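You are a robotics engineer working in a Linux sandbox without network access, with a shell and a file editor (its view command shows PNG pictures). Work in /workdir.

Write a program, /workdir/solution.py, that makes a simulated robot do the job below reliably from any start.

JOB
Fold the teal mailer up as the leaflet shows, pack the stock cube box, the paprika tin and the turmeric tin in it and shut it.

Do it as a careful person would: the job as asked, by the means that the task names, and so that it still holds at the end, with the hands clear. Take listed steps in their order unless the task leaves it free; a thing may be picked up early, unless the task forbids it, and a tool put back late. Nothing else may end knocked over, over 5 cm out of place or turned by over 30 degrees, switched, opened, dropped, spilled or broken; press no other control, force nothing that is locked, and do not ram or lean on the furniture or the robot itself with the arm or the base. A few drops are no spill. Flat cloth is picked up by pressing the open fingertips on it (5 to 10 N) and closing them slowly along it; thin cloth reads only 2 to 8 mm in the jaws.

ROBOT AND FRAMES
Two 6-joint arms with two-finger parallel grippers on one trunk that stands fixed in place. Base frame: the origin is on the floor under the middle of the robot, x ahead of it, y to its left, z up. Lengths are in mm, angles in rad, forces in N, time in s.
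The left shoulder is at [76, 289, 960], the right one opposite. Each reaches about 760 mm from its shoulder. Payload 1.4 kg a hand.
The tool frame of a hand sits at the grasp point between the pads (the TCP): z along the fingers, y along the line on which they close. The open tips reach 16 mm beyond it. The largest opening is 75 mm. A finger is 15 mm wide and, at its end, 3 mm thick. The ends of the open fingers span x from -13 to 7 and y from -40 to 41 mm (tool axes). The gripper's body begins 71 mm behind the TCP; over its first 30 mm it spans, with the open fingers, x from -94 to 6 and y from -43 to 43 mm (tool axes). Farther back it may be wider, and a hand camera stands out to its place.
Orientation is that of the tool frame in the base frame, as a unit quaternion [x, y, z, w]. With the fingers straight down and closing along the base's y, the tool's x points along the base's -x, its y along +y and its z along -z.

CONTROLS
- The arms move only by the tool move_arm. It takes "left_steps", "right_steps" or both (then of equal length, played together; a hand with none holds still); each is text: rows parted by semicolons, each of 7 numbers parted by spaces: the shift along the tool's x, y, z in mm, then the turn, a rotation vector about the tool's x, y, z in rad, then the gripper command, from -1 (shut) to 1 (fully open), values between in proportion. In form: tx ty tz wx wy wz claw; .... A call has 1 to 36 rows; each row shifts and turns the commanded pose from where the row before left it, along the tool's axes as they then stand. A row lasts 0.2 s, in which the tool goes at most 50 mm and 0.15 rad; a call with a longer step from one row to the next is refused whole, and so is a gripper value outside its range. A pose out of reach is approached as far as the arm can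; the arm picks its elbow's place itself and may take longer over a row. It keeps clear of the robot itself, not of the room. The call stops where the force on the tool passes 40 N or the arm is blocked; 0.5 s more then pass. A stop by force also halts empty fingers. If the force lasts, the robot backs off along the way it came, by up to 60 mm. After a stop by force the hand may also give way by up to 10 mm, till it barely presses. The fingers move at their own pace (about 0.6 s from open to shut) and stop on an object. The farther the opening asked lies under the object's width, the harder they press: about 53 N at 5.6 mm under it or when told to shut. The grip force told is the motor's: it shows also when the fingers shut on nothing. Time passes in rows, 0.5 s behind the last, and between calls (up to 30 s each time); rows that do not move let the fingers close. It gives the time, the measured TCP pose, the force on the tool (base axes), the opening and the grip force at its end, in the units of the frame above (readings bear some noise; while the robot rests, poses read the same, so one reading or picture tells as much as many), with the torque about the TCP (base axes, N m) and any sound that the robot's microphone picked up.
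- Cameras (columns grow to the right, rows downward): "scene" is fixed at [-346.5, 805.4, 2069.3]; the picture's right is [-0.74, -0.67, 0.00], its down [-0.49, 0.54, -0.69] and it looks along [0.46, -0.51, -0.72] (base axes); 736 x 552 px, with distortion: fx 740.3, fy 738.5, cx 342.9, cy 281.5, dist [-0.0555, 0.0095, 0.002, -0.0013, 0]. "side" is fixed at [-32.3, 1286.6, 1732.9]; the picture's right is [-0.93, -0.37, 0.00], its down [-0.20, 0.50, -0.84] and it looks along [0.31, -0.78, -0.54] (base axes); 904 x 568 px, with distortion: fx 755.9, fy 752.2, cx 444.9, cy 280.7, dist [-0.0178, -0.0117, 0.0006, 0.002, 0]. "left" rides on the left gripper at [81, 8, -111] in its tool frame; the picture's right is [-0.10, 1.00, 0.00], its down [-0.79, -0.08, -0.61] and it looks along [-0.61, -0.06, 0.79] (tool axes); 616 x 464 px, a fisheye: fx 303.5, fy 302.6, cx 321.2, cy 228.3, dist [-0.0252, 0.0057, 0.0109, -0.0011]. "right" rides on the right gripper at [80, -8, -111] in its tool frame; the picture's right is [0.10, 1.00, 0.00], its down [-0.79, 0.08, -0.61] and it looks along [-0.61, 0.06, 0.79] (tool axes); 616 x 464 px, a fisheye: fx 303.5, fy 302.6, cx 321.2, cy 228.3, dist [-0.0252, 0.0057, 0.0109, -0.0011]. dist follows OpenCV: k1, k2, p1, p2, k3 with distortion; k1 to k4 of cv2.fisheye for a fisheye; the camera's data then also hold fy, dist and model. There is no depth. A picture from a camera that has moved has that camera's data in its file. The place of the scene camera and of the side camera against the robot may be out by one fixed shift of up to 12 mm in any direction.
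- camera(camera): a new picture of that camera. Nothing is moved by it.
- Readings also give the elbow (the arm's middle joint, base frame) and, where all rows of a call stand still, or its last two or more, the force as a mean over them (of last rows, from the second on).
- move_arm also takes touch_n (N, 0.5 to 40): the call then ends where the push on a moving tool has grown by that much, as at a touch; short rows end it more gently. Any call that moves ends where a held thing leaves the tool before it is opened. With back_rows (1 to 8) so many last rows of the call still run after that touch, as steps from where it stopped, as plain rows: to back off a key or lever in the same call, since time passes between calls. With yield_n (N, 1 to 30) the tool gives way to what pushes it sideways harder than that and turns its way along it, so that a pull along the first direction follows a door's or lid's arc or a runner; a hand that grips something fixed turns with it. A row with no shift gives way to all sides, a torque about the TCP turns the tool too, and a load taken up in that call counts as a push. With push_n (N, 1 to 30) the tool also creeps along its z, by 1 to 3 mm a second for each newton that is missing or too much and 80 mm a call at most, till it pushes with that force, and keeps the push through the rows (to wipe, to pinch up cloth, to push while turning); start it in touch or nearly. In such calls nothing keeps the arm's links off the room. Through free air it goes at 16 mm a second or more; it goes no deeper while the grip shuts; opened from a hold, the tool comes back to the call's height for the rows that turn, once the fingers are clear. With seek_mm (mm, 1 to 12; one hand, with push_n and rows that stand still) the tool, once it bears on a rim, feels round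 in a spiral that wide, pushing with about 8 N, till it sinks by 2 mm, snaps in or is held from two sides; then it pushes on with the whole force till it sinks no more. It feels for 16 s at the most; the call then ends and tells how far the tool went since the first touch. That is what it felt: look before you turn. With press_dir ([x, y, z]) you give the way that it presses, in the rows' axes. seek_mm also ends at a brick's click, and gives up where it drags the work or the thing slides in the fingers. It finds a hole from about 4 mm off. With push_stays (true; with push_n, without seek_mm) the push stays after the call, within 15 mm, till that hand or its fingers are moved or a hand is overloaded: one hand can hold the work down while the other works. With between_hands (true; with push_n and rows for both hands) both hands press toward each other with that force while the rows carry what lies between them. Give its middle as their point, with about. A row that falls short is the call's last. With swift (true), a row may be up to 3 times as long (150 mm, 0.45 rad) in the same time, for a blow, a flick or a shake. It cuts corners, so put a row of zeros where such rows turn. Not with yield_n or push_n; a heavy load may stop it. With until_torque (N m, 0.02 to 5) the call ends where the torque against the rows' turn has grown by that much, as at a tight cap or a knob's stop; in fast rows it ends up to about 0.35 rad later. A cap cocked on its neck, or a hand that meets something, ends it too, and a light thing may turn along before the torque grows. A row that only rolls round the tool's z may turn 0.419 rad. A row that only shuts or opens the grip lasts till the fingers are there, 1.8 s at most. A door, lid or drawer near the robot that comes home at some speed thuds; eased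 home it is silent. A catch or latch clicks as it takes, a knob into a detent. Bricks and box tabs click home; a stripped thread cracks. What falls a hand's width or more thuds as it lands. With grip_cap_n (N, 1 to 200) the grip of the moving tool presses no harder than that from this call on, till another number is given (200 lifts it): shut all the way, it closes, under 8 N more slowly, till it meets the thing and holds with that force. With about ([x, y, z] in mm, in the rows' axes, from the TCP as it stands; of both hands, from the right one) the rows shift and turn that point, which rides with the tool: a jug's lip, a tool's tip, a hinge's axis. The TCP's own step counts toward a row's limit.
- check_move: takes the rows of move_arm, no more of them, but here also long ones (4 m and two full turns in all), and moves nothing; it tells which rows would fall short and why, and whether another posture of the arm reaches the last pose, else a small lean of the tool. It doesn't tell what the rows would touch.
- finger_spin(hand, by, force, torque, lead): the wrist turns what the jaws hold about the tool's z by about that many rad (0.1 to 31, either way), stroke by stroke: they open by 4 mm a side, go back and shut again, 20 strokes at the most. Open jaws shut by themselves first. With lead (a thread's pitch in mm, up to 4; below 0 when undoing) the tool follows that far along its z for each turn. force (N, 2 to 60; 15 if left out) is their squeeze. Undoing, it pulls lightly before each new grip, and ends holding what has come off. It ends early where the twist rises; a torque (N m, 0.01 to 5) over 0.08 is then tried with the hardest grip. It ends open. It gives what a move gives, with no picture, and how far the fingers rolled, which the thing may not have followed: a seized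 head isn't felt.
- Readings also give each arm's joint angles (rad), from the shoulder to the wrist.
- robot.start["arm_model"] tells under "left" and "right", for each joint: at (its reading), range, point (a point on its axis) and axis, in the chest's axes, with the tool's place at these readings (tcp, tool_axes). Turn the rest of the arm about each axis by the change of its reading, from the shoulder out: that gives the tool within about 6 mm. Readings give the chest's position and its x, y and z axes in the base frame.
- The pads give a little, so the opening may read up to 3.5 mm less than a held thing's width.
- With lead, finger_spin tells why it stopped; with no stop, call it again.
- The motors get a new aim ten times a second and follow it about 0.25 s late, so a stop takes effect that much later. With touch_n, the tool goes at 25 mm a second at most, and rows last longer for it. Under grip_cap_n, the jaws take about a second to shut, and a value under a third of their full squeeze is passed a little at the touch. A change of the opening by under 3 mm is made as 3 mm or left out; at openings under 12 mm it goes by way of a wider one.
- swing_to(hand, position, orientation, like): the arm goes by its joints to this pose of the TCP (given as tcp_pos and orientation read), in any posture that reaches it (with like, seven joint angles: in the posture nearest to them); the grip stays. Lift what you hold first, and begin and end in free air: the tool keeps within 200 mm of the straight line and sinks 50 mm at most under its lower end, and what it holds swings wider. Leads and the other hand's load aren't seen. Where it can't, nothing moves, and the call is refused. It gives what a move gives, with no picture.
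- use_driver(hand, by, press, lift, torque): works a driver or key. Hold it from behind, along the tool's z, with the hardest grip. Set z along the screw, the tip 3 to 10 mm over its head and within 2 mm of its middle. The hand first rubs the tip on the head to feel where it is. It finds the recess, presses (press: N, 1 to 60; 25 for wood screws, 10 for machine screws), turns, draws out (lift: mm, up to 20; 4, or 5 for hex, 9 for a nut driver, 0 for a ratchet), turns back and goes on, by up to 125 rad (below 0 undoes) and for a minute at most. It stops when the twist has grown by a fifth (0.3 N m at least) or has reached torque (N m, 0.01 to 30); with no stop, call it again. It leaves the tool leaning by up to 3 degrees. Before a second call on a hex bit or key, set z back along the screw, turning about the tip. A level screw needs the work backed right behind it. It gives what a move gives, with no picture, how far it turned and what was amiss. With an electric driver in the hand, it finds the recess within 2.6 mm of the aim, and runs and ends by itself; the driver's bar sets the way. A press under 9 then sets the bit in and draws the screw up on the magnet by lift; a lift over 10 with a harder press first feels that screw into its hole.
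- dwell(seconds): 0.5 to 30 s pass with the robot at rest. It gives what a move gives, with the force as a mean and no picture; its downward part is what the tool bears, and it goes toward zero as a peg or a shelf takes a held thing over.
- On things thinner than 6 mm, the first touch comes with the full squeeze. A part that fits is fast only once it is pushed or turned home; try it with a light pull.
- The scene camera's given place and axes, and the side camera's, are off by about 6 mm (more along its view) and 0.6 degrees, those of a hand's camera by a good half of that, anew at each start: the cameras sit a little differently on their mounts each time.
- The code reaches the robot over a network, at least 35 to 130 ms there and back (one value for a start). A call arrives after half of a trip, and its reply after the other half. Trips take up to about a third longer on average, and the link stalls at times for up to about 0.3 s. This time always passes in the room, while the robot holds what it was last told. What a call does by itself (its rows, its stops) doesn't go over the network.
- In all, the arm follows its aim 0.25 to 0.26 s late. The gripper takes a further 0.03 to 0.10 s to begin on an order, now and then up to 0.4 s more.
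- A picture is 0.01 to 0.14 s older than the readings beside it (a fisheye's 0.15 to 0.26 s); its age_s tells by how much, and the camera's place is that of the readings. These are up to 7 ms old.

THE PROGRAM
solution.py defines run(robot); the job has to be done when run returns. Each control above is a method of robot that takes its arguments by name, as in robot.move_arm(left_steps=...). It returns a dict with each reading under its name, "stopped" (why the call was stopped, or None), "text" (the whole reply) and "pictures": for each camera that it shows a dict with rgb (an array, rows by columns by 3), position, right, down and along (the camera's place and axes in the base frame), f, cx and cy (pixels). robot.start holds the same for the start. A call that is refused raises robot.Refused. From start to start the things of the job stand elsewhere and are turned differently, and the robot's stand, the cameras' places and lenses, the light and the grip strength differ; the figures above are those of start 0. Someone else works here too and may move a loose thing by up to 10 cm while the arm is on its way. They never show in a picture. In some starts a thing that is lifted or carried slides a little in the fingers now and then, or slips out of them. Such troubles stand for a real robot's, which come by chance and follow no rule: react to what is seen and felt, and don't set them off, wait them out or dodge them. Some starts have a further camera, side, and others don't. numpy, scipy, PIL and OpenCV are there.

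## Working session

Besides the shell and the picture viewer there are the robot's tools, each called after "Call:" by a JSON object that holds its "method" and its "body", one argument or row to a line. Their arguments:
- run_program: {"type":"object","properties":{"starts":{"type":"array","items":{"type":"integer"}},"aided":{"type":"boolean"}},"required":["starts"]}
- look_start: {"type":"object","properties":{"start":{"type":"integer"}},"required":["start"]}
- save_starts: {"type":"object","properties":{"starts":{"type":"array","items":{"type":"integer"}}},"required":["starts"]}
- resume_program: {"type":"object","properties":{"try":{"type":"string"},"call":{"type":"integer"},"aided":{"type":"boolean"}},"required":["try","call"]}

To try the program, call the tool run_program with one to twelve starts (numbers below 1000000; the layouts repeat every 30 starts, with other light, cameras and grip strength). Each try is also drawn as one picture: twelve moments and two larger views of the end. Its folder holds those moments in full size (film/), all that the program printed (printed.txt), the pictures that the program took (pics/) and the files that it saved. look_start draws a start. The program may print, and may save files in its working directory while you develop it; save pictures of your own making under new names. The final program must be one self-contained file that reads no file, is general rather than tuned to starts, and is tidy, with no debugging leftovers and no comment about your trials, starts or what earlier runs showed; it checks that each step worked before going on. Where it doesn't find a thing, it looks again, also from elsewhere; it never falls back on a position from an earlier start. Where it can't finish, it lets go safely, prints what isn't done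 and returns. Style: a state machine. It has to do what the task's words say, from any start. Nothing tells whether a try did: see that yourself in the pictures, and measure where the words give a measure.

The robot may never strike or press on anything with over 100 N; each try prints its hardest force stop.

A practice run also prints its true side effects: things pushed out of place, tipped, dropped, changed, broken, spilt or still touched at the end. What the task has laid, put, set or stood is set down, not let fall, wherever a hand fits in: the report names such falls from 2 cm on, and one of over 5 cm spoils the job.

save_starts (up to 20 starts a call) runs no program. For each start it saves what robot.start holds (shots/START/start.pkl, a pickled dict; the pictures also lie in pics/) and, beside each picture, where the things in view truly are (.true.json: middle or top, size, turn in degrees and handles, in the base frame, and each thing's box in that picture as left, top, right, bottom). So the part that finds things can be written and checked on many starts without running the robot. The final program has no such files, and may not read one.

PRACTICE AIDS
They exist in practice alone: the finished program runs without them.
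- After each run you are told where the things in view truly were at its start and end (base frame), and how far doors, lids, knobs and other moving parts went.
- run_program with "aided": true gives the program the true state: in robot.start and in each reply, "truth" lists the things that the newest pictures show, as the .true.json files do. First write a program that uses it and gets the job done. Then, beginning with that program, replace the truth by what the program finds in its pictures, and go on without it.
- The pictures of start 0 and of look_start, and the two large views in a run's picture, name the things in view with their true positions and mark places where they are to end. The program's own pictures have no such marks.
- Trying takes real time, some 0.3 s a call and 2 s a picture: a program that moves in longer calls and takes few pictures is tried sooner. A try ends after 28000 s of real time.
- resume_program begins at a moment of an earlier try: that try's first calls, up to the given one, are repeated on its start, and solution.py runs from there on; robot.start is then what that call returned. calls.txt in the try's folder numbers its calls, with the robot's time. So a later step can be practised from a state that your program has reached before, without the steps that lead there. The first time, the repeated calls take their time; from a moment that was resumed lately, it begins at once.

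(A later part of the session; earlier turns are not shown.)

Call:
{"method": "run_program", "body": {
  "starts": [0,4,13,14,20,26],
  "aided": true
}}

```text
start 0: the program ran to its end; ended at 1351 s after 781 calls; force stops 0; side effects: none; picture: runs/085_start0/film.png
truly, at the start (base frame, mm): teal mailer middle [433.0, 108.0, 741.0], turned -103.0 degrees; stock cube box middle [597.0, -249.0, 762.0], turned -72.0 degrees; teal mailer inside top [437.0, 107.0, 743.0], turned -103.0 degrees; paprika tin middle [516.0, -275.0, 762.0], turned -72.0 degrees; turmeric tin middle [435.0, -302.0, 762.0], turned -72.0 degrees; teal mailer front wall middle [348.0, 128.0, 741.0], turned to 0.0 degrees (shut 90.0, open 0.0); teal mailer right front ear middle [321.0, 10.0, 741.0], turned to -0.0 degrees (shut 90.0, open 0.0); teal mailer right outer wall middle [404.0, -16.0, 741.0], turned to -0.0 degrees (shut 90.0, open 0.0); teal mailer left front ear middle [377.0, 246.0, 741.0], turned to -0.0 degrees (shut 90.0, open 0.0); teal mailer right wall top middle [396.0, -47.0, 741.0], turned to 0.0 degrees (shut 90.0, open 0.0); teal mailer right inner wall middle [389.0, -78.0, 741.0], turned to 0.0 degrees (shut 90.0, open 0.0); teal mailer left outer wall middle [463.0, 232.0, 741.0], turned to -0.0 degrees (shut 90.0, open 0.0); teal mailer back wall middle [519.0, 88.0, 741.0], turned to -0.0 degrees (shut 90.0, open 0.0); teal mailer right back ear middle [490.0, -30.0, 741.0], turned to 0.0 degrees (shut 90.0, open 0.0); teal mailer left wall top middle [470.0, 264.0, 741.0], turned to 0.0 degrees (shut 90.0, open 0.0); teal mailer left back ear middle [546.0, 206.0, 741.0], turned to 0.0 degrees (shut 90.0, open 0.0)
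truly, at the end (base frame, mm): teal mailer left wall top middle [422.0, 163.0, 800.0], turned to 81.9 degrees (shut 90.0, open 0.0); teal mailer right wall top middle [424.0, -28.0, 800.0], turned to 79.1 degrees (shut 90.0, open 0.0); teal mailer lid middle [424.0, 67.0, 797.0], turned to 91.4 degrees (shut 90.0, open 0.0); teal mailer left lid wing middle [422.0, 150.0, 776.0], turned to 103.1 degrees (shut 90.0, open 0.0); teal mailer right lid wing middle [425.0, -18.0, 776.0], turned to 95.7 degrees (shut 90.0, open 0.0); teal mailer left inner wall middle [422.0, 159.0, 772.0], turned to 97.3 degrees (shut 90.0, open 0.0); teal mailer left outer wall middle [422.0, 166.0, 771.0], turned to 89.6 degrees (shut 90.0, open 0.0); teal mailer right inner wall middle [424.0, -24.0, 772.0], turned to 100.1 degrees (shut 90.0, open 0.0); teal mailer right outer wall middle [424.0, -31.0, 771.0], turned to 89.6 degrees (shut 90.0, open 0.0); teal mailer front wall middle [364.0, 66.0, 770.0], turned to 89.5 degrees (shut 90.0, open 0.0); teal mailer tuck flap middle [367.0, 67.0, 769.0], turned to 88.1 degrees (shut 90.0, open 0.0); teal mailer back wall middle [482.0, 68.0, 771.0], turned to 90.9 degrees (shut 90.0, open 0.0); goods board middle [516.0, -275.0, 746.0], turned -72.0 degrees
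truly, parts that move: teal mailer front wall turns from 90 (shut) to 0 (open) degrees: 0 at the start, -0.1 to 156.5 on the way, 89.5 at the end; teal mailer right front ear turns from 90 (shut) to 0 (open) degrees: -0 at the start, -63.6 to 147.7 on the way, 89.5 at the end; teal mailer right outer wall turns from 90 (shut) to 0 (open) degrees: -0 at the start, -0 to 90.5 on the way, 89.6 at the end; teal mailer left front ear turns from 90 (shut) to 0 (open) degrees: -0 at the start, -63.6 to 147.6 on the way, 89.5 at the end; teal mailer right wall top turns from 90 (shut) to 0 (open) degrees: 0 at the start, 0 to 93.1 on the way, 79.1 at the end; teal mailer right inner wall turns from 90 (shut) to 0 (open) degrees: 0 at the start, 0 to 108.8 on the way, 100.1 at the end; teal mailer left outer wall turns from 90 (shut) to 0 (open) degrees: -0 at the start, -0 to 90.5 on the way, 89.6 at the end; teal mailer back wall turns from 90 (shut) to 0 (open) degrees: -0 at the start, -0.1 to 155.2 on the way, 90.9 at the end
{'turn the left back ear in': 3, 'fold the left wing': 2} shifts 3 mishaps 0 end at None (416.8,70.9,1.6) F=90 B=91 lid=91 flap=88 eLF=90 eRF=90 eLB=90 eRB=90 oL=90 oR=90 tL=82 tR=79 iL=97 iR=100 wL=103 wR=96

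start 4: the program ran to its end; ended at 899 s after 624 calls; force stops 0; side effects: none; picture: runs/085_start4/film.png
truly, at the start (base frame, mm): teal mailer middle [502.0, 274.0, 741.0], turned -95.0 degrees; stock cube box middle [631.0, -65.0, 762.0], turned -79.0 degrees; teal mailer inside top [506.0, 274.0, 743.0], turned -95.0 degrees; paprika tin middle [548.0, -81.0, 762.0], turned -79.0 degrees; turmeric tin middle [464.0, -98.0, 762.0], turned -79.0 degrees; teal mailer right front ear middle [406.0, 160.0, 741.0], turned to -0.0 degrees (shut 90.0, open 0.0); teal mailer front wall middle [415.0, 281.0, 741.0], turned to 0.0 degrees (shut 90.0, open 0.0); teal mailer right outer wall middle [492.0, 147.0, 741.0], turned to -0.0 degrees (shut 90.0, open 0.0); teal mailer right wall top middle [489.0, 115.0, 741.0], turned to 0.0 degrees (shut 90.0, open 0.0); teal mailer right inner wall middle [486.0, 83.0, 741.0], turned to 0.0 degrees (shut 90.0, open 0.0); teal mailer left front ear middle [426.0, 402.0, 741.0], turned to -0.0 degrees (shut 90.0, open 0.0); teal mailer right back ear middle [578.0, 146.0, 741.0], turned to 0.0 degrees (shut 90.0, open 0.0); teal mailer left outer wall middle [512.0, 401.0, 741.0], turned to -0.0 degrees (shut 90.0, open 0.0); teal mailer back wall middle [590.0, 267.0, 741.0], turned to -0.0 degrees (shut 90.0, open 0.0); teal mailer left wall top middle [515.0, 433.0, 741.0], turned to 0.0 degrees (shut 90.0, open 0.0); teal mailer left inner wall middle [518.0, 465.0, 741.0], turned to 0.0 degrees (shut 90.0, open 0.0)
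truly, at the end (base frame, mm): teal mailer middle [502.0, 274.0, 741.0], turned -95.0 degrees; stock cube box middle [631.0, -65.0, 762.0], turned -79.0 degrees; teal mailer inside top [506.0, 274.0, 743.0], turned -95.0 degrees; paprika tin middle [548.0, -81.0, 762.0], turned -79.0 degrees; turmeric tin middle [464.0, -98.0, 762.0], turned -79.0 degrees; teal mailer left front ear middle [426.0, 402.0, 741.0], turned to -0.0 degrees (shut 90.0, open 0.0); teal mailer front wall middle [415.0, 281.0, 741.0], turned to 0.0 degrees (shut 90.0, open 0.0); teal mailer left outer wall middle [512.0, 401.0, 741.0], turned to -0.0 degrees (shut 90.0, open 0.0); teal mailer left wall top middle [515.0, 433.0, 741.0], turned to 0.0 degrees (shut 90.0, open 0.0); teal mailer left inner wall middle [518.0, 465.0, 741.0], turned to 0.0 degrees (shut 90.0, open 0.0); teal mailer right front ear middle [406.0, 160.0, 741.0], turned to -0.0 degrees (shut 90.0, open 0.0); teal mailer left back ear middle [598.0, 387.0, 741.0], turned to 0.0 degrees (shut 90.0, open 0.0); teal mailer right outer wall middle [492.0, 147.0, 741.0], turned to -0.0 degrees (shut 90.0, open 0.0); teal mailer back wall middle [590.0, 267.0, 741.0], turned to -0.0 degrees (shut 90.0, open 0.0); teal mailer right wall top middle [489.0, 115.0, 741.0], turned to 0.0 degrees (shut 90.0, open 0.0); teal mailer right inner wall middle [486.0, 83.0, 741.0], turned to 0.0 degrees (shut 90.0, open 0.0)
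truly, parts that move: teal mailer right front ear turns from 90 (shut) to 0 (open) degrees: -0 at the start, -0 to -0 on the way, -0 at the end; teal mailer front wall turns from 90 (shut) to 0 (open) degrees: 0 at the start, 0 to 0 on the way, 0 at the end; teal mailer right outer wall turns from 90 (shut) to 0 (open) degrees: -0 at the start, -0 to -0 on the way, -0 at the end; teal mailer right wall top turns from 90 (shut) to 0 (open) degrees: 0 at the start, 0 to 0 on the way, 0 at the end; teal mailer right inner wall turns from 90 (shut) to 0 (open) degrees: 0 at the start, 0 to 0 on the way, 0 at the end; teal mailer left front ear turns from 90 (shut) to 0 (open) degrees: -0 at the start, -0 to -0 on the way, -0 at the end; teal mailer right back ear turns from 90 (shut) to 0 (open) degrees: 0 at the start, 0 to 0 on the way, 0 at the end; teal mailer left outer wall turns from 90 (shut) to 0 (open) degrees: -0 at the start, -0 to -0 on the way, -0 at the end
Not done: find the mailer and the goods, and all that follows it. Last trouble: the right camera sees too little of the mailer.
{} shifts 0 mishaps 26 end at find the mailer and the goods

start 13: the program ran to its end; ended at 1262 s after 660 calls; force stops 1, the hardest at 40 N; side effects: kit board was pushed out of place; picture: runs/085_start13/film.png
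truly, at the start (base frame, mm): teal mailer middle [337.0, 221.0, 741.0], turned -115.0 degrees; stock cube box middle [594.0, -46.0, 762.0], turned -80.0 degrees; teal mailer inside top [341.0, 219.0, 743.0], turned -115.0 degrees; paprika tin middle [511.0, -61.0, 762.0], turned -80.0 degrees; turmeric tin middle [427.0, -76.0, 762.0], turned -80.0 degrees; teal mailer front wall middle [258.0, 258.0, 741.0], turned to 0.0 degrees (shut 90.0, open 0.0); teal mailer back wall middle [417.0, 184.0, 741.0], turned to -0.0 degrees (shut 90.0, open 0.0); teal mailer left outer wall middle [391.0, 336.0, 741.0], turned to -0.0 degrees (shut 90.0, open 0.0); blue lead middle [556.0, -460.0, 743.0]; teal mailer left front ear middle [310.0, 367.0, 741.0], turned to -0.0 degrees (shut 90.0, open 0.0); teal mailer right outer wall middle [283.0, 106.0, 741.0], turned to -0.0 degrees (shut 90.0, open 0.0); teal mailer right front ear middle [207.0, 148.0, 741.0], turned to -0.0 degrees (shut 90.0, open 0.0); teal mailer left wall top middle [405.0, 366.0, 741.0], turned to 0.0 degrees (shut 90.0, open 0.0); teal mailer left back ear middle [467.0, 294.0, 741.0], turned to 0.0 degrees (shut 90.0, open 0.0); teal mailer right wall top middle [269.0, 76.0, 741.0], turned to 0.0 degrees (shut 90.0, open 0.0); teal mailer right back ear middle [364.0, 75.0, 741.0], turned to 0.0 degrees (shut 90.0, open 0.0)
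truly, at the end (base frame, mm): teal mailer middle [378.0, 88.0, 741.0], turned -83.0 degrees; stock cube box middle [728.0, -88.0, 762.0], turned -56.0 degrees; teal mailer inside top [382.0, 89.0, 743.0], turned -83.0 degrees; paprika tin middle [657.0, -136.0, 762.0], turned -56.0 degrees; turmeric tin middle [587.0, -182.0, 762.0], turned -57.0 degrees; teal mailer tuck flap middle [451.0, 97.0, 939.0], turned to -0.5 degrees (shut 90.0, open 0.0); teal mailer left lid wing middle [425.0, 201.0, 858.0], turned to 20.2 degrees (shut 90.0, open 0.0); teal mailer right lid wing middle [457.0, -12.0, 858.0], turned to -0.7 degrees (shut 90.0, open 0.0); teal mailer lid middle [444.0, 96.0, 857.0], turned to -0.8 degrees (shut 90.0, open 0.0); teal mailer right inner wall middle [392.0, -36.0, 807.0], turned to 58.3 degrees (shut 90.0, open 0.0); teal mailer right wall top middle [394.0, -54.0, 783.0], turned to 34.1 degrees (shut 90.0, open 0.0); teal mailer right front ear middle [354.0, -12.0, 771.0], turned to 84.6 degrees (shut 90.0, open 0.0); teal mailer left front ear middle [332.0, 179.0, 771.0], turned to 87.9 degrees (shut 90.0, open 0.0); teal mailer front wall middle [317.0, 81.0, 770.0], turned to 86.0 degrees (shut 90.0, open 0.0); teal mailer left back ear middle [401.0, 189.0, 771.0], turned to 83.5 degrees (shut 90.0, open 0.0); teal mailer right back ear middle [424.0, -6.0, 771.0], turned to 82.0 degrees (shut 90.0, open 0.0)
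truly, parts that move: teal mailer front wall turns from 90 (shut) to 0 (open) degrees: 0 at the start, 0 to 144.8 on the way, 86 at the end; teal mailer back wall turns from 90 (shut) to 0 (open) degrees: -0 at the start, -0.1 to 154.3 on the way, 86.4 at the end; teal mailer left outer wall turns from 90 (shut) to 0 (open) degrees: -0 at the start, -0.2 to 0.7 on the way, 0.4 at the end; teal mailer left front ear turns from 90 (shut) to 0 (open) degrees: -0 at the start, -23.7 to 158.4 on the way, 87.9 at the end; teal mailer right outer wall turns from 90 (shut) to 0 (open) degrees: -0 at the start, -0 to 90.7 on the way, 40.5 at the end; teal mailer right front ear turns from 90 (shut) to 0 (open) degrees: -0 at the start, -23.7 to 144.1 on the way, 84.6 at the end; teal mailer left wall top turns from 90 (shut) to 0 (open) degrees: 0 at the start, 0 to 0.7 on the way, 0.5 at the end; teal mailer left back ear turns from 90 (shut) to 0 (open) degrees: 0 at the start, -49.7 to 142.8 on the way, 83.5 at the end
SHORT ['right hand out of reach, approached as far as the arm can: row 6 (row 6: the arm would meet the other arm; short by 10.0 mm and 0.0 rad)']
SHORT ['right hand out of reach, approached as far as the arm can: row 4 (row 4: the arm would meet the other arm; short by 15.0 mm and 0.0 rad)']
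SHORT ['right hand out of reach, approached as far as the arm can: row 4 (row 4: the arm would meet the other arm; short by 21.0 mm and 0.017 rad)']
SHORT ['right hand out of reach, approached as far as the arm can: row 4 (row 4: the arm would meet the other arm; short by 15.0 mm and 0.0 rad)']
{'lift the left wing': 2, 'raise the back wall': 2, 'raise the front wall': 2, 'turn the left back ear in': 2, 'roll the right side in': 3} shifts 10 mishaps 3 end at roll the right side in (373.0,92.0,8.6) F=86 B=86 lid=-1 eLF=88 eRF=85 eLB=84 eRB=82 oR=40 tR=34 iR=58 wL=20 wR=-1

start 14: the program ran to its end; ended at 159 s after 100 calls; force stops 1, the hardest at 40 N; side effects: none; picture: runs/085_start14/film.png
truly, at the start (base frame, mm): teal mailer middle [479.0, 175.0, 741.0], turned -130.0 degrees; stock cube box middle [576.0, -178.0, 762.0], turned -78.0 degrees; teal mailer inside top [482.0, 172.0, 743.0], turned -130.0 degrees; paprika tin middle [493.0, -195.0, 762.0], turned -78.0 degrees; turmeric tin middle [410.0, -212.0, 762.0], turned -78.0 degrees; teal mailer right front ear middle [334.0, 138.0, 741.0], turned to -0.0 degrees (shut 90.0, open 0.0); teal mailer right wall top middle [375.0, 53.0, 741.0], turned to 0.0 degrees (shut 90.0, open 0.0); teal mailer right outer wall middle [396.0, 77.0, 741.0], turned to -0.0 degrees (shut 90.0, open 0.0); teal mailer right inner wall middle [355.0, 28.0, 741.0], turned to 0.0 degrees (shut 90.0, open 0.0); goods board middle [493.0, -195.0, 746.0], turned -78.0 degrees; teal mailer front wall middle [411.0, 231.0, 741.0], turned to 0.0 degrees (shut 90.0, open 0.0); teal mailer right back ear middle [467.0, 26.0, 741.0], turned to 0.0 degrees (shut 90.0, open 0.0); teal mailer back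 wall middle [546.0, 118.0, 741.0], turned to -0.0 degrees (shut 90.0, open 0.0); teal mailer right lid wing middle [543.0, -21.0, 741.0], turned to 0.0 degrees (shut 90.0, open 0.0); teal mailer left front ear middle [490.0, 323.0, 741.0], turned to -0.0 degrees (shut 90.0, open 0.0); teal mailer left outer wall middle [561.0, 272.0, 741.0], turned to -0.0 degrees (shut 90.0, open 0.0)
truly, at the end (base frame, mm): teal mailer middle [469.0, 175.0, 742.0], turned -131.0 degrees; stock cube box middle [576.0, -178.0, 762.0], turned -78.0 degrees; teal mailer inside top [472.0, 173.0, 743.0], turned -131.0 degrees; paprika tin middle [493.0, -195.0, 762.0], turned -78.0 degrees; turmeric tin middle [410.0, -212.0, 762.0], turned -78.0 degrees; teal mailer right outer wall middle [385.0, 80.0, 742.0], turned to -0.0 degrees (shut 90.0, open 0.0); teal mailer right wall top middle [363.0, 55.0, 742.0], turned to 0.0 degrees (shut 90.0, open 0.0); teal mailer right front ear middle [324.0, 142.0, 742.0], turned to 0.0 degrees (shut 90.0, open 0.0); teal mailer left front ear middle [484.0, 323.0, 742.0], turned to 0.0 degrees (shut 90.0, open 0.0); teal mailer right inner wall middle [342.0, 31.0, 742.0], turned to 0.0 degrees (shut 90.0, open 0.0); teal mailer front wall middle [403.0, 233.0, 742.0], turned to 0.0 degrees (shut 90.0, open 0.0); teal mailer right back ear middle [454.0, 27.0, 742.0], turned to 0.0 degrees (shut 90.0, open 0.0); teal mailer left outer wall middle [553.0, 271.0, 742.0], turned to 0.0 degrees (shut 90.0, open 0.0); teal mailer left wall top middle [575.0, 295.0, 742.0], turned to 0.0 degrees (shut 90.0, open 0.0); teal mailer left inner wall middle [596.0, 319.0, 742.0], turned to 0.0 degrees (shut 90.0, open 0.0); teal mailer back wall middle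 [535.0, 117.0, 742.0], turned to -0.0 degrees (shut 90.0, open 0.0)
truly, parts that move: teal mailer right front ear turns from 90 (shut) to 0 (open) degrees: -0 at the start, -0 to -0 on the way, 0 at the end; teal mailer right wall top turns from 90 (shut) to 0 (open) degrees: 0 at the start, 0 to 0 on the way, 0 at the end; teal mailer right outer wall turns from 90 (shut) to 0 (open) degrees: -0 at the start, -0 to -0 on the way, -0 at the end; teal mailer right inner wall turns from 90 (shut) to 0 (open) degrees: 0 at the start, 0 to 0 on the way, 0 at the end; teal mailer front wall turns from 90 (shut) to 0 (open) degrees: 0 at the start, 0 to 0 on the way, 0 at the end; teal mailer right back ear turns from 90 (shut) to 0 (open) degrees: 0 at the start, 0 to 0 on the way, 0 at the end; teal mailer back wall turns from 90 (shut) to 0 (open) degrees: -0 at the start, -0 to -0 on the way, -0 at the end; teal mailer right lid wing turns from 90 (shut) to 0 (open) degrees: 0 at the start, 0 to 0.1 on the way, 0.1 at the end
{'lift the left wing': 3} shifts 0 mishaps 3 end at lift the left wing (463.5,168.2,-41.8) wL=6

start 20: the program ran to its end; ended at 225 s after 126 calls; force stops 0; side effects: none; picture: runs/085_start20/film.png
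truly, at the start (base frame, mm): teal mailer middle [403.0, 194.0, 741.0], turned -43.0 degrees; stock cube box middle [586.0, -135.0, 762.0], turned -51.0 degrees; teal mailer inside top [405.0, 197.0, 743.0], turned -43.0 degrees; paprika tin middle [520.0, -188.0, 762.0], turned -51.0 degrees; turmeric tin middle [454.0, -241.0, 762.0], turned -51.0 degrees; teal mailer front wall middle [343.0, 130.0, 741.0], turned to 0.0 degrees (shut 90.0, open 0.0); teal mailer left front ear middle [255.0, 213.0, 741.0], turned to -0.0 degrees (shut 90.0, open 0.0); teal mailer right front ear middle [432.0, 48.0, 741.0], turned to -0.0 degrees (shut 90.0, open 0.0); teal mailer left outer wall middle [309.0, 281.0, 741.0], turned to -0.0 degrees (shut 90.0, open 0.0); teal mailer left wall top middle [285.0, 303.0, 741.0], turned to 0.0 degrees (shut 90.0, open 0.0); teal mailer left inner wall middle [262.0, 324.0, 741.0], turned to 0.0 degrees (shut 90.0, open 0.0); teal mailer right outer wall middle [496.0, 107.0, 741.0], turned to -0.0 degrees (shut 90.0, open 0.0); teal mailer back wall middle [463.0, 259.0, 741.0], turned to -0.0 degrees (shut 90.0, open 0.0); teal mailer right wall top middle [520.0, 85.0, 741.0], turned to 0.0 degrees (shut 90.0, open 0.0); red lead middle [556.0, -460.0, 743.0]; teal mailer left back ear middle [373.0, 340.0, 741.0], turned to 0.0 degrees (shut 90.0, open 0.0)
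truly, at the end (base frame, mm): teal mailer middle [400.0, 195.0, 741.0], turned -42.0 degrees; stock cube box middle [586.0, -135.0, 762.0], turned -51.0 degrees; teal mailer inside top [403.0, 198.0, 743.0], turned -42.0 degrees; paprika tin middle [520.0, -188.0, 762.0], turned -51.0 degrees; turmeric tin middle [454.0, -241.0, 762.0], turned -51.0 degrees; teal mailer front wall middle [342.0, 130.0, 742.0], turned to 0.1 degrees (shut 90.0, open 0.0); teal mailer left outer wall middle [305.0, 280.0, 742.0], turned to 0.0 degrees (shut 90.0, open 0.0); teal mailer right front ear middle [433.0, 50.0, 742.0], turned to 0.0 degrees (shut 90.0, open 0.0); teal mailer left wall top middle [280.0, 301.0, 742.0], turned to -0.0 degrees (shut 90.0, open 0.0); teal mailer left front ear middle [252.0, 211.0, 742.0], turned to 0.0 degrees (shut 90.0, open 0.0); teal mailer left inner wall middle [257.0, 323.0, 742.0], turned to -0.0 degrees (shut 90.0, open 0.0); teal mailer right outer wall middle [495.0, 111.0, 742.0], turned to 0.0 degrees (shut 90.0, open 0.0); teal mailer left back ear middle [367.0, 340.0, 742.0], turned to 0.2 degrees (shut 90.0, open 0.0); teal mailer right wall top middle [519.0, 89.0, 742.0], turned to 0.0 degrees (shut 90.0, open 0.0); teal mailer right inner wall middle [543.0, 68.0, 742.0], turned to -0.0 degrees (shut 90.0, open 0.0); teal mailer back wall middle [458.0, 261.0, 742.0], turned to 0.0 degrees (shut 90.0, open 0.0)
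truly, parts that move: teal mailer front wall turns from 90 (shut) to 0 (open) degrees: 0 at the start, 0 to 0.1 on the way, 0.1 at the end; teal mailer left front ear turns from 90 (shut) to 0 (open) degrees: -0 at the start, -0 to -0 on the way, 0 at the end; teal mailer right front ear turns from 90 (shut) to 0 (open) degrees: -0 at the start, -0 to -0 on the way, 0 at the end; teal mailer left outer wall turns from 90 (shut) to 0 (open) degrees: -0 at the start, -0 to 0.1 on the way, 0 at the end; teal mailer left wall top turns from 90 (shut) to 0 (open) degrees: 0 at the start, 0 to 0 on the way, -0 at the end; teal mailer left inner wall turns from 90 (shut) to 0 (open) degrees: 0 at the start, 0 to 0 on the way, -0 at the end; teal mailer right outer wall turns from 90 (shut) to 0 (open) degrees: -0 at the start, -0 to -0 on the way, 0 at the end; teal mailer back wall turns from 90 (shut) to 0 (open) degrees: -0 at the start, -0 to -0 on the way, 0 at the end
SHORT ['right hand out of reach, approached as far as the arm can: row 23 (row 23: joint 4 at its end (1 is at the shoulder); short by 6.0 mm and 0.052 rad)']
{'raise the back wall': 3} shifts 0 mishaps 4 end at raise the back wall (390.6,198.7,48.5) wL=23

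start 26: the program ran to its end; ended at 974 s after 551 calls; force stops 0; side effects: none; picture: runs/085_start26/film.png
truly, at the start (base frame, mm): teal mailer middle [318.0, -35.0, 741.0], turned -96.0 degrees; stock cube box middle [397.0, -356.0, 762.0], turned 123.0 degrees; teal mailer inside top [322.0, -35.0, 743.0], turned -96.0 degrees; paprika tin middle [468.0, -310.0, 762.0], turned 123.0 degrees; turmeric tin middle [539.0, -264.0, 762.0], turned 123.0 degrees; teal mailer front wall middle [231.0, -26.0, 741.0], turned to 0.0 degrees (shut 90.0, open 0.0); teal mailer left front ear middle [245.0, 95.0, 741.0], turned to -0.0 degrees (shut 90.0, open 0.0); teal mailer left outer wall middle [332.0, 92.0, 741.0], turned to -0.0 degrees (shut 90.0, open 0.0); teal mailer back wall middle [406.0, -44.0, 741.0], turned to -0.0 degrees (shut 90.0, open 0.0); teal mailer right front ear middle [219.0, -146.0, 741.0], turned to -0.0 degrees (shut 90.0, open 0.0); teal mailer left wall top middle [335.0, 124.0, 741.0], turned to 0.0 degrees (shut 90.0, open 0.0); teal mailer right outer wall middle [305.0, -162.0, 741.0], turned to -0.0 degrees (shut 90.0, open 0.0); teal mailer left back ear middle [417.0, 76.0, 741.0], turned to 0.0 degrees (shut 90.0, open 0.0); teal mailer left inner wall middle [338.0, 156.0, 741.0], turned to 0.0 degrees (shut 90.0, open 0.0); teal mailer right wall top middle [301.0, -194.0, 741.0], turned to 0.0 degrees (shut 90.0, open 0.0); teal mailer right back ear middle [392.0, -164.0, 741.0], turned to 0.0 degrees (shut 90.0, open 0.0)
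truly, at the end (base frame, mm): teal mailer middle [413.0, 52.0, 741.0], turned -91.0 degrees; stock cube box middle [397.0, -356.0, 762.0], turned 123.0 degrees; teal mailer inside top [417.0, 52.0, 743.0], turned -91.0 degrees; paprika tin middle [468.0, -310.0, 762.0], turned 123.0 degrees; turmeric tin middle [539.0, -264.0, 762.0], turned 123.0 degrees; teal mailer tuck flap middle [488.0, 52.0, 939.0], turned to 0.0 degrees (shut 90.0, open 0.0); teal mailer right lid wing middle [481.0, -57.0, 858.0], turned to -0.2 degrees (shut 90.0, open 0.0); teal mailer left lid wing middle [476.0, 159.0, 858.0], turned to 19.1 degrees (shut 90.0, open 0.0); teal mailer lid middle [481.0, 52.0, 857.0], turned to -0.1 degrees (shut 90.0, open 0.0); teal mailer right inner wall middle [412.0, -89.0, 802.0], turned to 57.8 degrees (shut 90.0, open 0.0); teal mailer right front ear middle [365.0, -51.0, 777.0], turned to 71.0 degrees (shut 90.0, open 0.0); teal mailer left front ear middle [368.0, 148.0, 777.0], turned to 88.2 degrees (shut 90.0, open 0.0); teal mailer right wall top middle [412.0, -98.0, 773.0], turned to 25.5 degrees (shut 90.0, open 0.0); teal mailer right back ear middle [448.0, -48.0, 771.0], turned to 79.7 degrees (shut 90.0, open 0.0); teal mailer front wall middle [343.0, 53.0, 768.0], turned to 66.7 degrees (shut 90.0, open 0.0); teal mailer right outer wall middle [412.0, -71.0, 756.0], turned to 29.9 degrees (shut 90.0, open 0.0)
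truly, parts that move: teal mailer front wall turns from 90 (shut) to 0 (open) degrees: 0 at the start, 0 to 140.1 on the way, 66.7 at the end; teal mailer left front ear turns from 90 (shut) to 0 (open) degrees: -0 at the start, -11.2 to 150.7 on the way, 88.2 at the end; teal mailer left outer wall turns from 90 (shut) to 0 (open) degrees: -0 at the start, -0 to 1.3 on the way, 0 at the end; teal mailer back wall turns from 90 (shut) to 0 (open) degrees: -0 at the start, -0.1 to 155.6 on the way, 85.6 at the end; teal mailer right front ear turns from 90 (shut) to 0 (open) degrees: -0 at the start, -11.2 to 148.8 on the way, 71 at the end; teal mailer left wall top turns from 90 (shut) to 0 (open) degrees: 0 at the start, 0 to 0.1 on the way, 0 at the end; teal mailer right outer wall turns from 90 (shut) to 0 (open) degrees: -0 at the start, -0 to 91.9 on the way, 29.9 at the end; teal mailer left back ear turns from 90 (shut) to 0 (open) degrees: 0 at the start, -54.5 to 142.3 on the way, 82.9 at the end
SHORT ['right hand out of reach, approached as far as the arm can: row 13 (row 13: the arm would meet the other arm; short by 16.0 mm and 0.035 rad)']
{'raise the back wall': 3, 'raise the front wall': 3, 'roll the right side in': 3} shifts 4 mishaps 2 end at raise the front wall (415.4,59.5,0.7) F=67 B=86 eLF=88 eRF=71 eLB=83 eRB=80 oR=30 tR=26 iR=58 wL=19
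```

```bash
cd /workdir; cat > lg.sh <<'E'
#!/bin/bash
# lg.sh run : brief log
grep -E "^==|TROUBLE|plan |calib" runs/$1/log.txt | awk '/^==/{printf "\n%s |",$0;next} /plan there/{printf " there %s %s (%s %s %s)",$3,$4,$(NF-2),$(NF-1),$NF;next} /plan/{printf " %s %s",$2,$3;next} {printf " %s",$0}' | sed 's/ real[0-9]*//; s/== //; s/ the / /' | cut -c1-230; echo
E
chmod +x lg.sh; ./lg.sh 085_start0; tail -4 runs/085_start0/log.txt | cut -c1-200
```

```text
   calibrated [425.8 112.4 -12.5] 0.99 20 M(433,108,-13)
lift left wing [57] t88 | 0.1 m11.2
raise back wall [73] t115 | 177.5 m-29.4 there 0.9 m4.1 (419 62 -0) 0.1 m11.0
raise back wall [93] t141 | 4.2 m4.7
crease front wall [142] t225 | 4.2 m1.5
raise front wall [162] t275 | 119.9 m-21.5 there 4.0 m2.6 (452 57 -12) 3.6 m2.1
raise front wall [177] t316 | 2.8 m2.3
turn left back ear in [206] t365 | 9.8 m0.2
turn left back ear in [234] t418 | 9.4 m-0.9
turn left back ear in [261] t467 | 9.9 m-0.4
turn left front ear in [292] t523 | 2.1 m3.2
turn right back ear in [320] t569 | 0.7 m6.5
turn right front ear in [347] t617 | 2.8 m-0.7
crease right side [374] t665 | 17268.8 m-83.6 there 0.2 m10.4 (411 68 3) 3.5 m6.4
crease right side [387] t689 | 0.2 m10.6
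roll right side in [407] t733 | 0.8 m3.7
flatten left wing [452] t791 | 2.3 m6.2
crease left side [475] t831 | 0.3 m10.7
roll left side in [495] t874 | 9.8 m1.5
fold flap [542] t935 | 1.5 m1.2
fold right wing [575] t992 | 1.8 m6.7
fold left wing [606] t1053 | 3.7 m5.1
pack turmeric tin [636] t1111 | 2.0 m2.9
fold left wing [664] t1153 | 6.6 m3.1
pack paprika tin [689] t1205 | 2.9 m2.6
pack stock cube box [707] t1236 | 0.9 m5.7
tuck flap in [735] t1277 | 4.0 m5.8
press lid shut [762] t1317 | 0.0 m18.6
None [781] t1350 |

  5.0 lag[4 -1 6] P[1 -1 -11] H0 s0
  held
  SEEN (416.8,70.9,1.6) F=90 B=91 lid=91 flap=88 eLF=90 eRF=90 eLB=90 eRB=90 oL=90 oR=90 tL=82 tR=79 iL=97 iR=100 wL=103 wR=96
== None [781] t1350 real2047
```

```bash
cd /workdir; ./lg.sh 085_start13; ./lg.sh 085_start26; cat runs/085_start14/log.txt runs/085_start20/log.txt | cut -c1-200
```

```text
   calibrated [331.1 224.3 -24 ] 0.99 20 M(337,221,-25)
lift left wing [57] t90 | 0.0 m14.4
lift left wing [73] t118 | 0.0 m14.4
raise back wall [90] t151 | 289.0 m-32.8 there 22.4 m0.2 (370 105 -3) 15.9 m-3.5 9.7 m0.2
raise back wall [110] t191 | 26.9 m-0.3 there 14.2 m-0.8 (326 110 -13) 14.5 m0.2
raise back wall [130] t232 | 31.7 m-4.4   TROUBLE no clear way for the right hand   TROUBLE no clear way for the right hand M(289,136,4) B=80
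raise back wall [170] t303 | 121.5 m-15.5 there 3.2 m2.9 (455 -13 18) 4.3 m1.3
raise back wall [183] t333 | 24.2 m0.0
crease front wall [221] t412 | 8.5 m0.2
raise front wall [241] t462 | 34.1 m-5.7 there 8.1 m0.4 (436 214 -27) 26.3 m-9.5 8.7 m0.2
raise front wall [254] t509 | 36.7 m-2.6 there 5.2 m2.5 (436 203 -33) 4.7 m0.6
raise front wall [267] t562 | 2.9 m3.0
raise front wall [299] t612 | 2.6 m4.2
turn left back ear in [332] t662 | 92.9 m-4.5 there 21.4 m1.7 (486 0 22) 908.4 m-20.4 6.0 m0.2
turn left back ear in [345] t695 | 24.3 m0.2 there 5.4 m0.2 (362 163 -20) 5.7 m0.2
turn left back ear in [359] t728 | 4.4 m-0.2
turn left back ear in [392] t773 | 5.1 m5.1
turn left front ear in [419] t819 | 3.1 m5.3
turn right back ear in [445] t861 | 2.3 m6.9
turn right front ear in [473] t908 | 7.5 m-2.1
crease right side [500] t956 | 1058.7 m-42.5 there 3.6 m6.8 (417 248 24) 83.3 m-15.9 9.5 m0.4
crease right side [513] t990 | 34.9 m-5.8 there 9.5 m0.2 (363 -82 6) 13.5 m0.2
crease right side [527] t1029 | 8.1 m0.2
roll right side in [547] t1074 | 21.5 m0.2 there 21.1 m0.2 (423 60 4)
roll right side in [588] t1138 | 20.3 m0.2 there 11.6 m2.0 (402 105 16)   TROUBLE stopped in row 1 (left hand): the force on the tool passed its limit at 40 N (the readings are from after the stop); the commanded pose is now the m
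roll right side in [613] t1182 | 22.2 m0.2 there 8.0 m4.1 (366 101 7) 4.6 m0.2
roll right side in [626] t1215 | 0.3 m9.4
roll right side in [660] t1262 |

   calibrated [322.9 -29.3 -5.3] 0.95 20 M(318,-35,-6)
lift left wing [57] t91 | 0.3 m11.9
raise back wall [73] t118 | 3.9 m0.5   TROUBLE no clear way for the right hand
raise back wall [113] t172 | 546.1 m-23.7 there 0.4 m8.2 (420 60 -0) 2.1 m4.9
raise back wall [128] t214 | 0.4 m8.2   TROUBLE right hand out of reach, approached as far as the arm can: row 13 (row 13: the arm would meet the other arm; short by 16.0 mm and 0.035 rad)
crease front wall [135] t223 | 1.6 m4.9
raise back wall [155] t272 | 1.2 m5.6
raise front wall [196] t353 | 25.8 m-4.8 there 6.1 m0.9 (431 64 -22) 0.2 m7.0
raise front wall [209] t396 | 4.2 m1.4
turn left back ear in [239] t446 | 36.2 m-3.4 there 1.4 m3.6 (414 58 -1) 0.3 m15.8
turn left back ear in [252] t473 | 0.9 m4.7
turn left front ear in [279] t521 | 0.5 m5.9
raise front wall [305] t568 | 2.5 m3.4
turn right back ear in [331] t613 | 1.1 m4.6
turn right front ear in [358] t662 | 1.0 m5.0
crease right side [384] t709 | 11999.4 m-75.3 there 0.1 m10.6 (410 68 0) 0.4 m13.2
crease right side [397] t734 | 0.1 m10.7
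roll right side in [417] t776 | 0.2 m7.6
roll right side in [458] t832 | 2.8 m2.8
roll right side in [492] t879 | 1.3 m7.9
raise front wall [526] t926 | 11.3 m-2.7
raise front wall [551] t973 |

  calibrated [472.8 167.7 -40.6] 2.20 20 M(479,175,-40)
  SEEN (473.0,167.6,-40.6) 
== lift the left wing [57] t85 real137
  plan 3.9 m6.6 43
  TROUBLE stopped in row 5 (left hand): the force on the tool passed its limit at 40 N (the readings are from after the stop); the commanded pose is now the measured one
  SEEN (473.0,167.6,-40.6) 
== lift the left wing [70] t105 real170
  plan 3.9 m6.6 43
  shut w54.3 M(479,175,742,-40)
  TROUBLE stopped in row 12 (left hand): the arm was blocked (hand on something outside); the commanded pose is now the measured one M(480,175,-39)
  SEEN (467.1,167.8,-41.0) M(473,175,742,-41)
== lift the left wing [85] t132 real206
  plan 3.1 m6.5 42
  shut w53.6
  TROUBLE stopped in row 12 (left hand): the arm was blocked (hand on something outside); the commanded pose is now the measured one M(476,175,742,-40) wL=6
  SEEN (463.5,168.2,-41.8) wL=6 M(469,175,742,-41)
== lift the left wing [100] t159 real248
  calibrated [393.7 197.6 47.4] 1.19 20 M(403,194,47)
  SEEN (393.4,197.5,47.3) 
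== lift the left wing [57] t90 real150
  plan 0.0 m14.4 18
  shut w56.4 M(401,198,742,48)
  lifted w45.2 wL=45
  SEEN (391.3,201.0,48.3) wL=17
== raise the back wall [73] t117 real201
  plan 1.3 m5.5 53 70 -16 -2 46 16 2 26 103 -51 -14
  TROUBLE stopped in row 5 (right hand): the arm was blocked (hand on something outside); the commanded pose is now the measured one wL=18
  SEEN (390.8,199.6,48.5) wL=18 M(400,196,742,48)
== raise the back wall [90] t152 real249
  plan 1.5 m5.0 53 70 -16 -2 46 16 2 23 101 -51 -18
  TROUBLE stopped in row 9 (right hand): the arm was blocked (hand on something outside); the commanded pose is now the measured one M(401,197,742,48)
  TROUBLE right hand out of reach, approached as far as the arm can: row 23 (row 23: joint 4 at its end (1 is at the shoulder); short by 6.0 mm and 0.052 rad) M(400,196,48)
  SEEN (390.7,199.5,48.6) wL=18
== raise the back wall [106] t186 real296
  plan 1.5 m5.1 53 70 -16 -2 46 16 2 24 102 -51 -18
  enter h6.4 table 0.3 off[2 -3 5] F-4
  enter h3.7 table 0.3 off[-1 0 2] F2
  TROUBLE stopped in row 3 (right hand): the arm was blocked (hand on something outside); the commanded pose is now the measured one wL=23
  SEEN (390.6,198.7,48.5) wL=23 M(400,195,48)
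== raise the back wall [126] t225 real361
```

```bash
cd /workdir; cat > seg.sh <<'E'
#!/bin/bash
# seg.sh run call [count] : log of the step that begins at a call
awk -v c="[$2]" -v n=${3:-1} '/^==/{if(index($0,c))on=1; if(on&&k++>=n)exit} on' runs/$1/log.txt | sed 's/ real[0-9]*//' | cut -c1-190
E
chmod +x seg.sh; ./seg.sh 085_start0 206 3;  ./seg.sh 085_start26 417 2
```

```text
== turn the left back ear in [206] t365
  plan 9.8 m0.2 51 -29 20 50 -38 26 3 35 89 -5 -23
  1.0 lag[3 -2 1] P[-1 0 0] H15 s1 B=82 eLB=-39
  2.0 lag[5 2 5] P[-2 0 0] H15 s1 eLB=-28
  3.0 lag[3 0 -0] P[-1 0 1] H16 s1
  4.0 lag[2 2 1] P[-1 0 1] H15 s1
  5.0 lag[2 3 -1] P[-1 0 1] H15 s1
  6.0 lag[2 3 1] P[0 0 1] H15 s1
  7.0 lag[0 3 -2] P[0 0 1] H15 s1
  8.0 lag[4 3 -0] P[0 0 1] H13 s2
  9.0 lag[-2 3 -2] P[0 0 0] H16 s1
  10.0 lag[2 -3 -0] P[0 0 0] H15 s1
  10.0 lag[-3 1 -2] P[1 0 0] H16 s1 M(470,50,-20)
  held
  SEEN (464.7,54.1,-19.1) F=92 B=82 flap=1 eLF=-34 eRF=-34 eLB=-28 eRB=-27 wL=24 eRB=-27
== turn the left back ear in [234] t418
  plan 9.4 m-0.9 50 -30 21 48 -39 25 1 37 83 -2 -23
  1.0 lag[10 -4 3] P[-1 0 0] H15 s2 B=81 eLB=-35 eRB=-28
  2.0 lag[-2 -2 -5] P[-1 0 1] H15 s2 B=80 eLB=-30
  3.0 lag[3 6 3] P[-1 -1 -0] H15 s1 eLB=-28
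  4.0 lag[0 4 3] P[-1 0 0] H14 s0
  5.0 lag[5 1 2] P[-1 0 1] H15 s3
  6.0 lag[-2 4 -1] P[0 0 1] H14 s0
  7.0 lag[3 1 -0] P[0 0 1] H15 s2
  8.0 lag[1 3 -1] P[0 -1 1] H16 s2
  9.0 lag[-2 3 -2] P[0 0 0] H14 s1
  10.0 lag[2 0 -1] P[0 0 0] H15 s1
  held eRB=-27
  SEEN (464.9,54.1,-19.1) F=92 B=80 flap=1 eLF=-34 eRF=-34 eLB=-28 eRB=-27 wL=24
== turn the left back ear in [261] t467
  plan 9.9 m-0.4 41 -27 53 40 -29 22 3 36 77 -2 -23
  1.0 lag[7 -5 8] P[-1 0 0] H14 s1 M(471,50,-20) B=82 eLB=-40
  2.0 lag[-2 3 -6] P[-1 0 1] H16 s1 B=81 eLB=-28
  3.0 lag[-10 -6 -20] P[-2 0 0] H15 s1 B=84 eLB=-8
  3.8 lag[-14 -8 -20] P[-2 -2 -2] H15 s1
  4.3 lag[-14 -9 -19] P[-3 -3 -5] H15 s1 B=85 eLB=6
  4.6 lag[-9 -9 -18] P[-4 -4 -6] H14 s1 B=86 eLB=15
  5.2 lag[-11 -11 -18] P[-3 -5 -6] H14 s1 B=87 eLB=22
  5.5 lag[-4 -10 -17] P[-4 -5 -6] H15 s1 B=89 eLB=35
  6.2 lag[13 25 -12] P[-1 -5 -6] H15 s1 M(471,50,-21) B=92 eLB=99
  7.2 lag[12 4 22] P[1 0 -7] H17 s1 B=86 eLB=96
  8.2 lag[0 -11 11] P[3 1 -3] H16 s1
  8.9 lag[-2 -3 4] P[3 -1 -1] H13 s1 B=85 eLB=122
  9.9 lag[-5 -5 -2] P[3 0 -0] H15 s0 B=81 eLB=142
  10.0 lag[-3 2 1] P[2 -1 -1] H15 s0 eLB=147
  held
  SEEN (466.5,53.9,-20.2) F=92 B=81 lid=-2 flap=-2 eLF=-34 eRF=-34 eLB=87 eRB=-27 wL=24 eLB=87 lid=-2 flap=-2
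== roll the right side in [417] t776
  plan 0.2 m7.6 48 -8 -30 0 -1 43 -86 -7 31
  1.0 lag[3 2 0] P[0 0 1] H17 s1 M(406,55,-1)
  2.0 lag[3 -1 2] P[0 1 2] H15 s1 oR=22 tR=4 iR=4
  3.0 lag[2 -3 2] P[1 2 2] H16 s1 oR=33 tR=7 iR=6
  4.0 lag[0 -2 0] P[1 2 2] H16 s1 oR=50
  5.0 lag[0 -1 1] P[1 2 1] H14 s1 M(407,55,-1) oR=62
  6.0 lag[2 -3 1] P[1 2 1] H14 s1 eRB=87 oR=76
  7.0 lag[1 -1 2] P[1 2 0] H14 s1 eRF=89 eRB=89 oR=89
  8.0 lag[0 3 8] P[1 2 -1] H16 s0 w36/37 eRF=90 eRB=91 oR=90 tR=11 iR=9
  9.0 lag[-2 3 6] P[1 3 -0] H15 s0 w48/48 eRF=98 eRB=106 oR=92 tR=26 iR=13
  10.0 lag[0 -6 1] P[0 4 -1] H14 s1 w54/54 tR=46 iR=12
  11.0 lag[1 -7 -0] P[0 4 -2] H16 s1 w54/52 B=83 eRF=99 eRB=105 tR=61 iR=13
  12.0 lag[0 -8 -1] P[0 3 -3] H16 s1 w48/48 F=79 eRF=100 eRB=104 tR=68 iR=24
  13.0 lag[-2 -2 4] P[0 -1 -3] H15 s1 w43/43 eRF=96 eRB=91 oR=90 tR=62 iR=59
  14.0 lag[-3 -1 1] P[0 -1 -1] H15 s1 w36/37 eRF=94 eRB=90 tR=59 iR=76
  15.0 lag[-4 -1 -4] P[0 0 -1] H15 s1 w29/30 eRF=93 tR=55 iR=91
  16.0 lag[-4 -1 -7] P[-1 0 0] H16 s1 w20/19 eRF=92 eRB=92 oR=91 tR=54 iR=105
  17.0 lag[-5 -3 -9] P[-1 0 -0] H13 s1 w16/10 F=80 eRF=90 eRB=90 oR=90 tR=53 iR=112
  17.9 lag[-4 -4 -9] P[-2 -1 -1] H14 s0 w14/1 tR=54 iR=116
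  18.0 lag[-5 -2 -8] P[-2 -1 -2] H16 s1 F=81 tR=56 iR=121
  squeezed w8.4 F=82 tR=57 iR=122
  rocked 7 w9.7 tR=59 iR=120
  rocked 13 w12.4 tR=60 iR=119
  rocked 19 w15.9 tR=61
  rocked 25 w17.8
  held
  SEEN (410.4,62.1,-0.1) F=82 B=83 eLF=88 eRF=87 eLB=83 eRB=85 oL=1 oR=51 tR=33 iR=70 wL=19 eRF=87 eRB=85 oR=51 tR=33 iR=70
== roll the right side in [458] t832
  plan 2.8 m2.8 48 -10 -29 0 -2 45 -75 -11 29
  1.0 lag[0 2 5] P[0 0 -1] H16 s0 oR=52 tR=35 iR=77
  2.0 lag[1 5 4] P[0 0 -1] H15 s1 eRF=99 oR=60 tR=37 iR=79
  3.0 lag[-2 1 -0] P[0 0 -1] H14 s1 F=83 eRF=106 oR=65
  4.0 lag[-3 -1 -3] P[0 0 -2] H15 s1 F=90 eRF=129 eRB=87 oR=76
  5.0 lag[-1 -41 -21] P[0 0 -4] H14 s1 w42/43 F=86 eRF=115 eRB=86 oR=69 tR=36 iR=81
  5.2 lag[-2 -43 -22] P[-1 -2 -9] H16 s1 w42/42 F=88 B=84 eRF=119 eRB=90 oR=72 tR=33 iR=84
  5.4 lag[0 -43 -21] P[0 -5 -8] H16 s1 w42/41 F=90 eRF=123 eRB=93 oR=74 tR=31 iR=86
  5.6 lag[0 -44 -20] P[0 -6 -7] H15 s1 w38/40 F=91 eRF=126 eRB=95 oR=75 tR=30 iR=87
  5.8 lag[-1 -45 -22] P[0 -6 -6] H13 s1 w39/38 M(407,54,-1) iR=88
  6.0 lag[-1 -44 -22] P[0 -6 -6] H15 s1 w36/37 F=92 eRF=127 tR=29
  6.2 lag[-2 -44 -24] P[0 -7 -4] H15 s1 w36/36 M(408,53,-1) F=91 eRF=124 eRB=92 oR=74 iR=89
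  6.4 lag[-4 -45 -25] P[0 -7 -5] H17 s1 w36/34 M(409,53,-1) F=92 B=85
  6.6 lag[-3 -43 -24] P[0 -6 -5] H14 s2 w32/33 M(409,53,0) eRF=125 eRB=93
  6.8 lag[-5 -45 -24] P[0 -6 -5] H16 s2 w32/31 eRF=124 eRB=92
  7.0 lag[-5 -43 -22] P[-1 -6 -5] H14 s2 w28/30 eRF=123 eRB=91 iR=90
  7.2 lag[-5 -44 -23] P[-1 -7 -2] H15 s2 w28/27 eRF=122 eRB=90 oR=73
  held eRF=120 eRB=88 oR=72
  SEEN (412.3,57.1,1.2) F=83 B=86 eLF=88 eRF=82 eLB=83 eRB=85 oR=40 tR=27 iR=63 wL=19 M(410,50,0) F=83 eRF=82 eRB=85 oR=40 tR=27 iR=63
```

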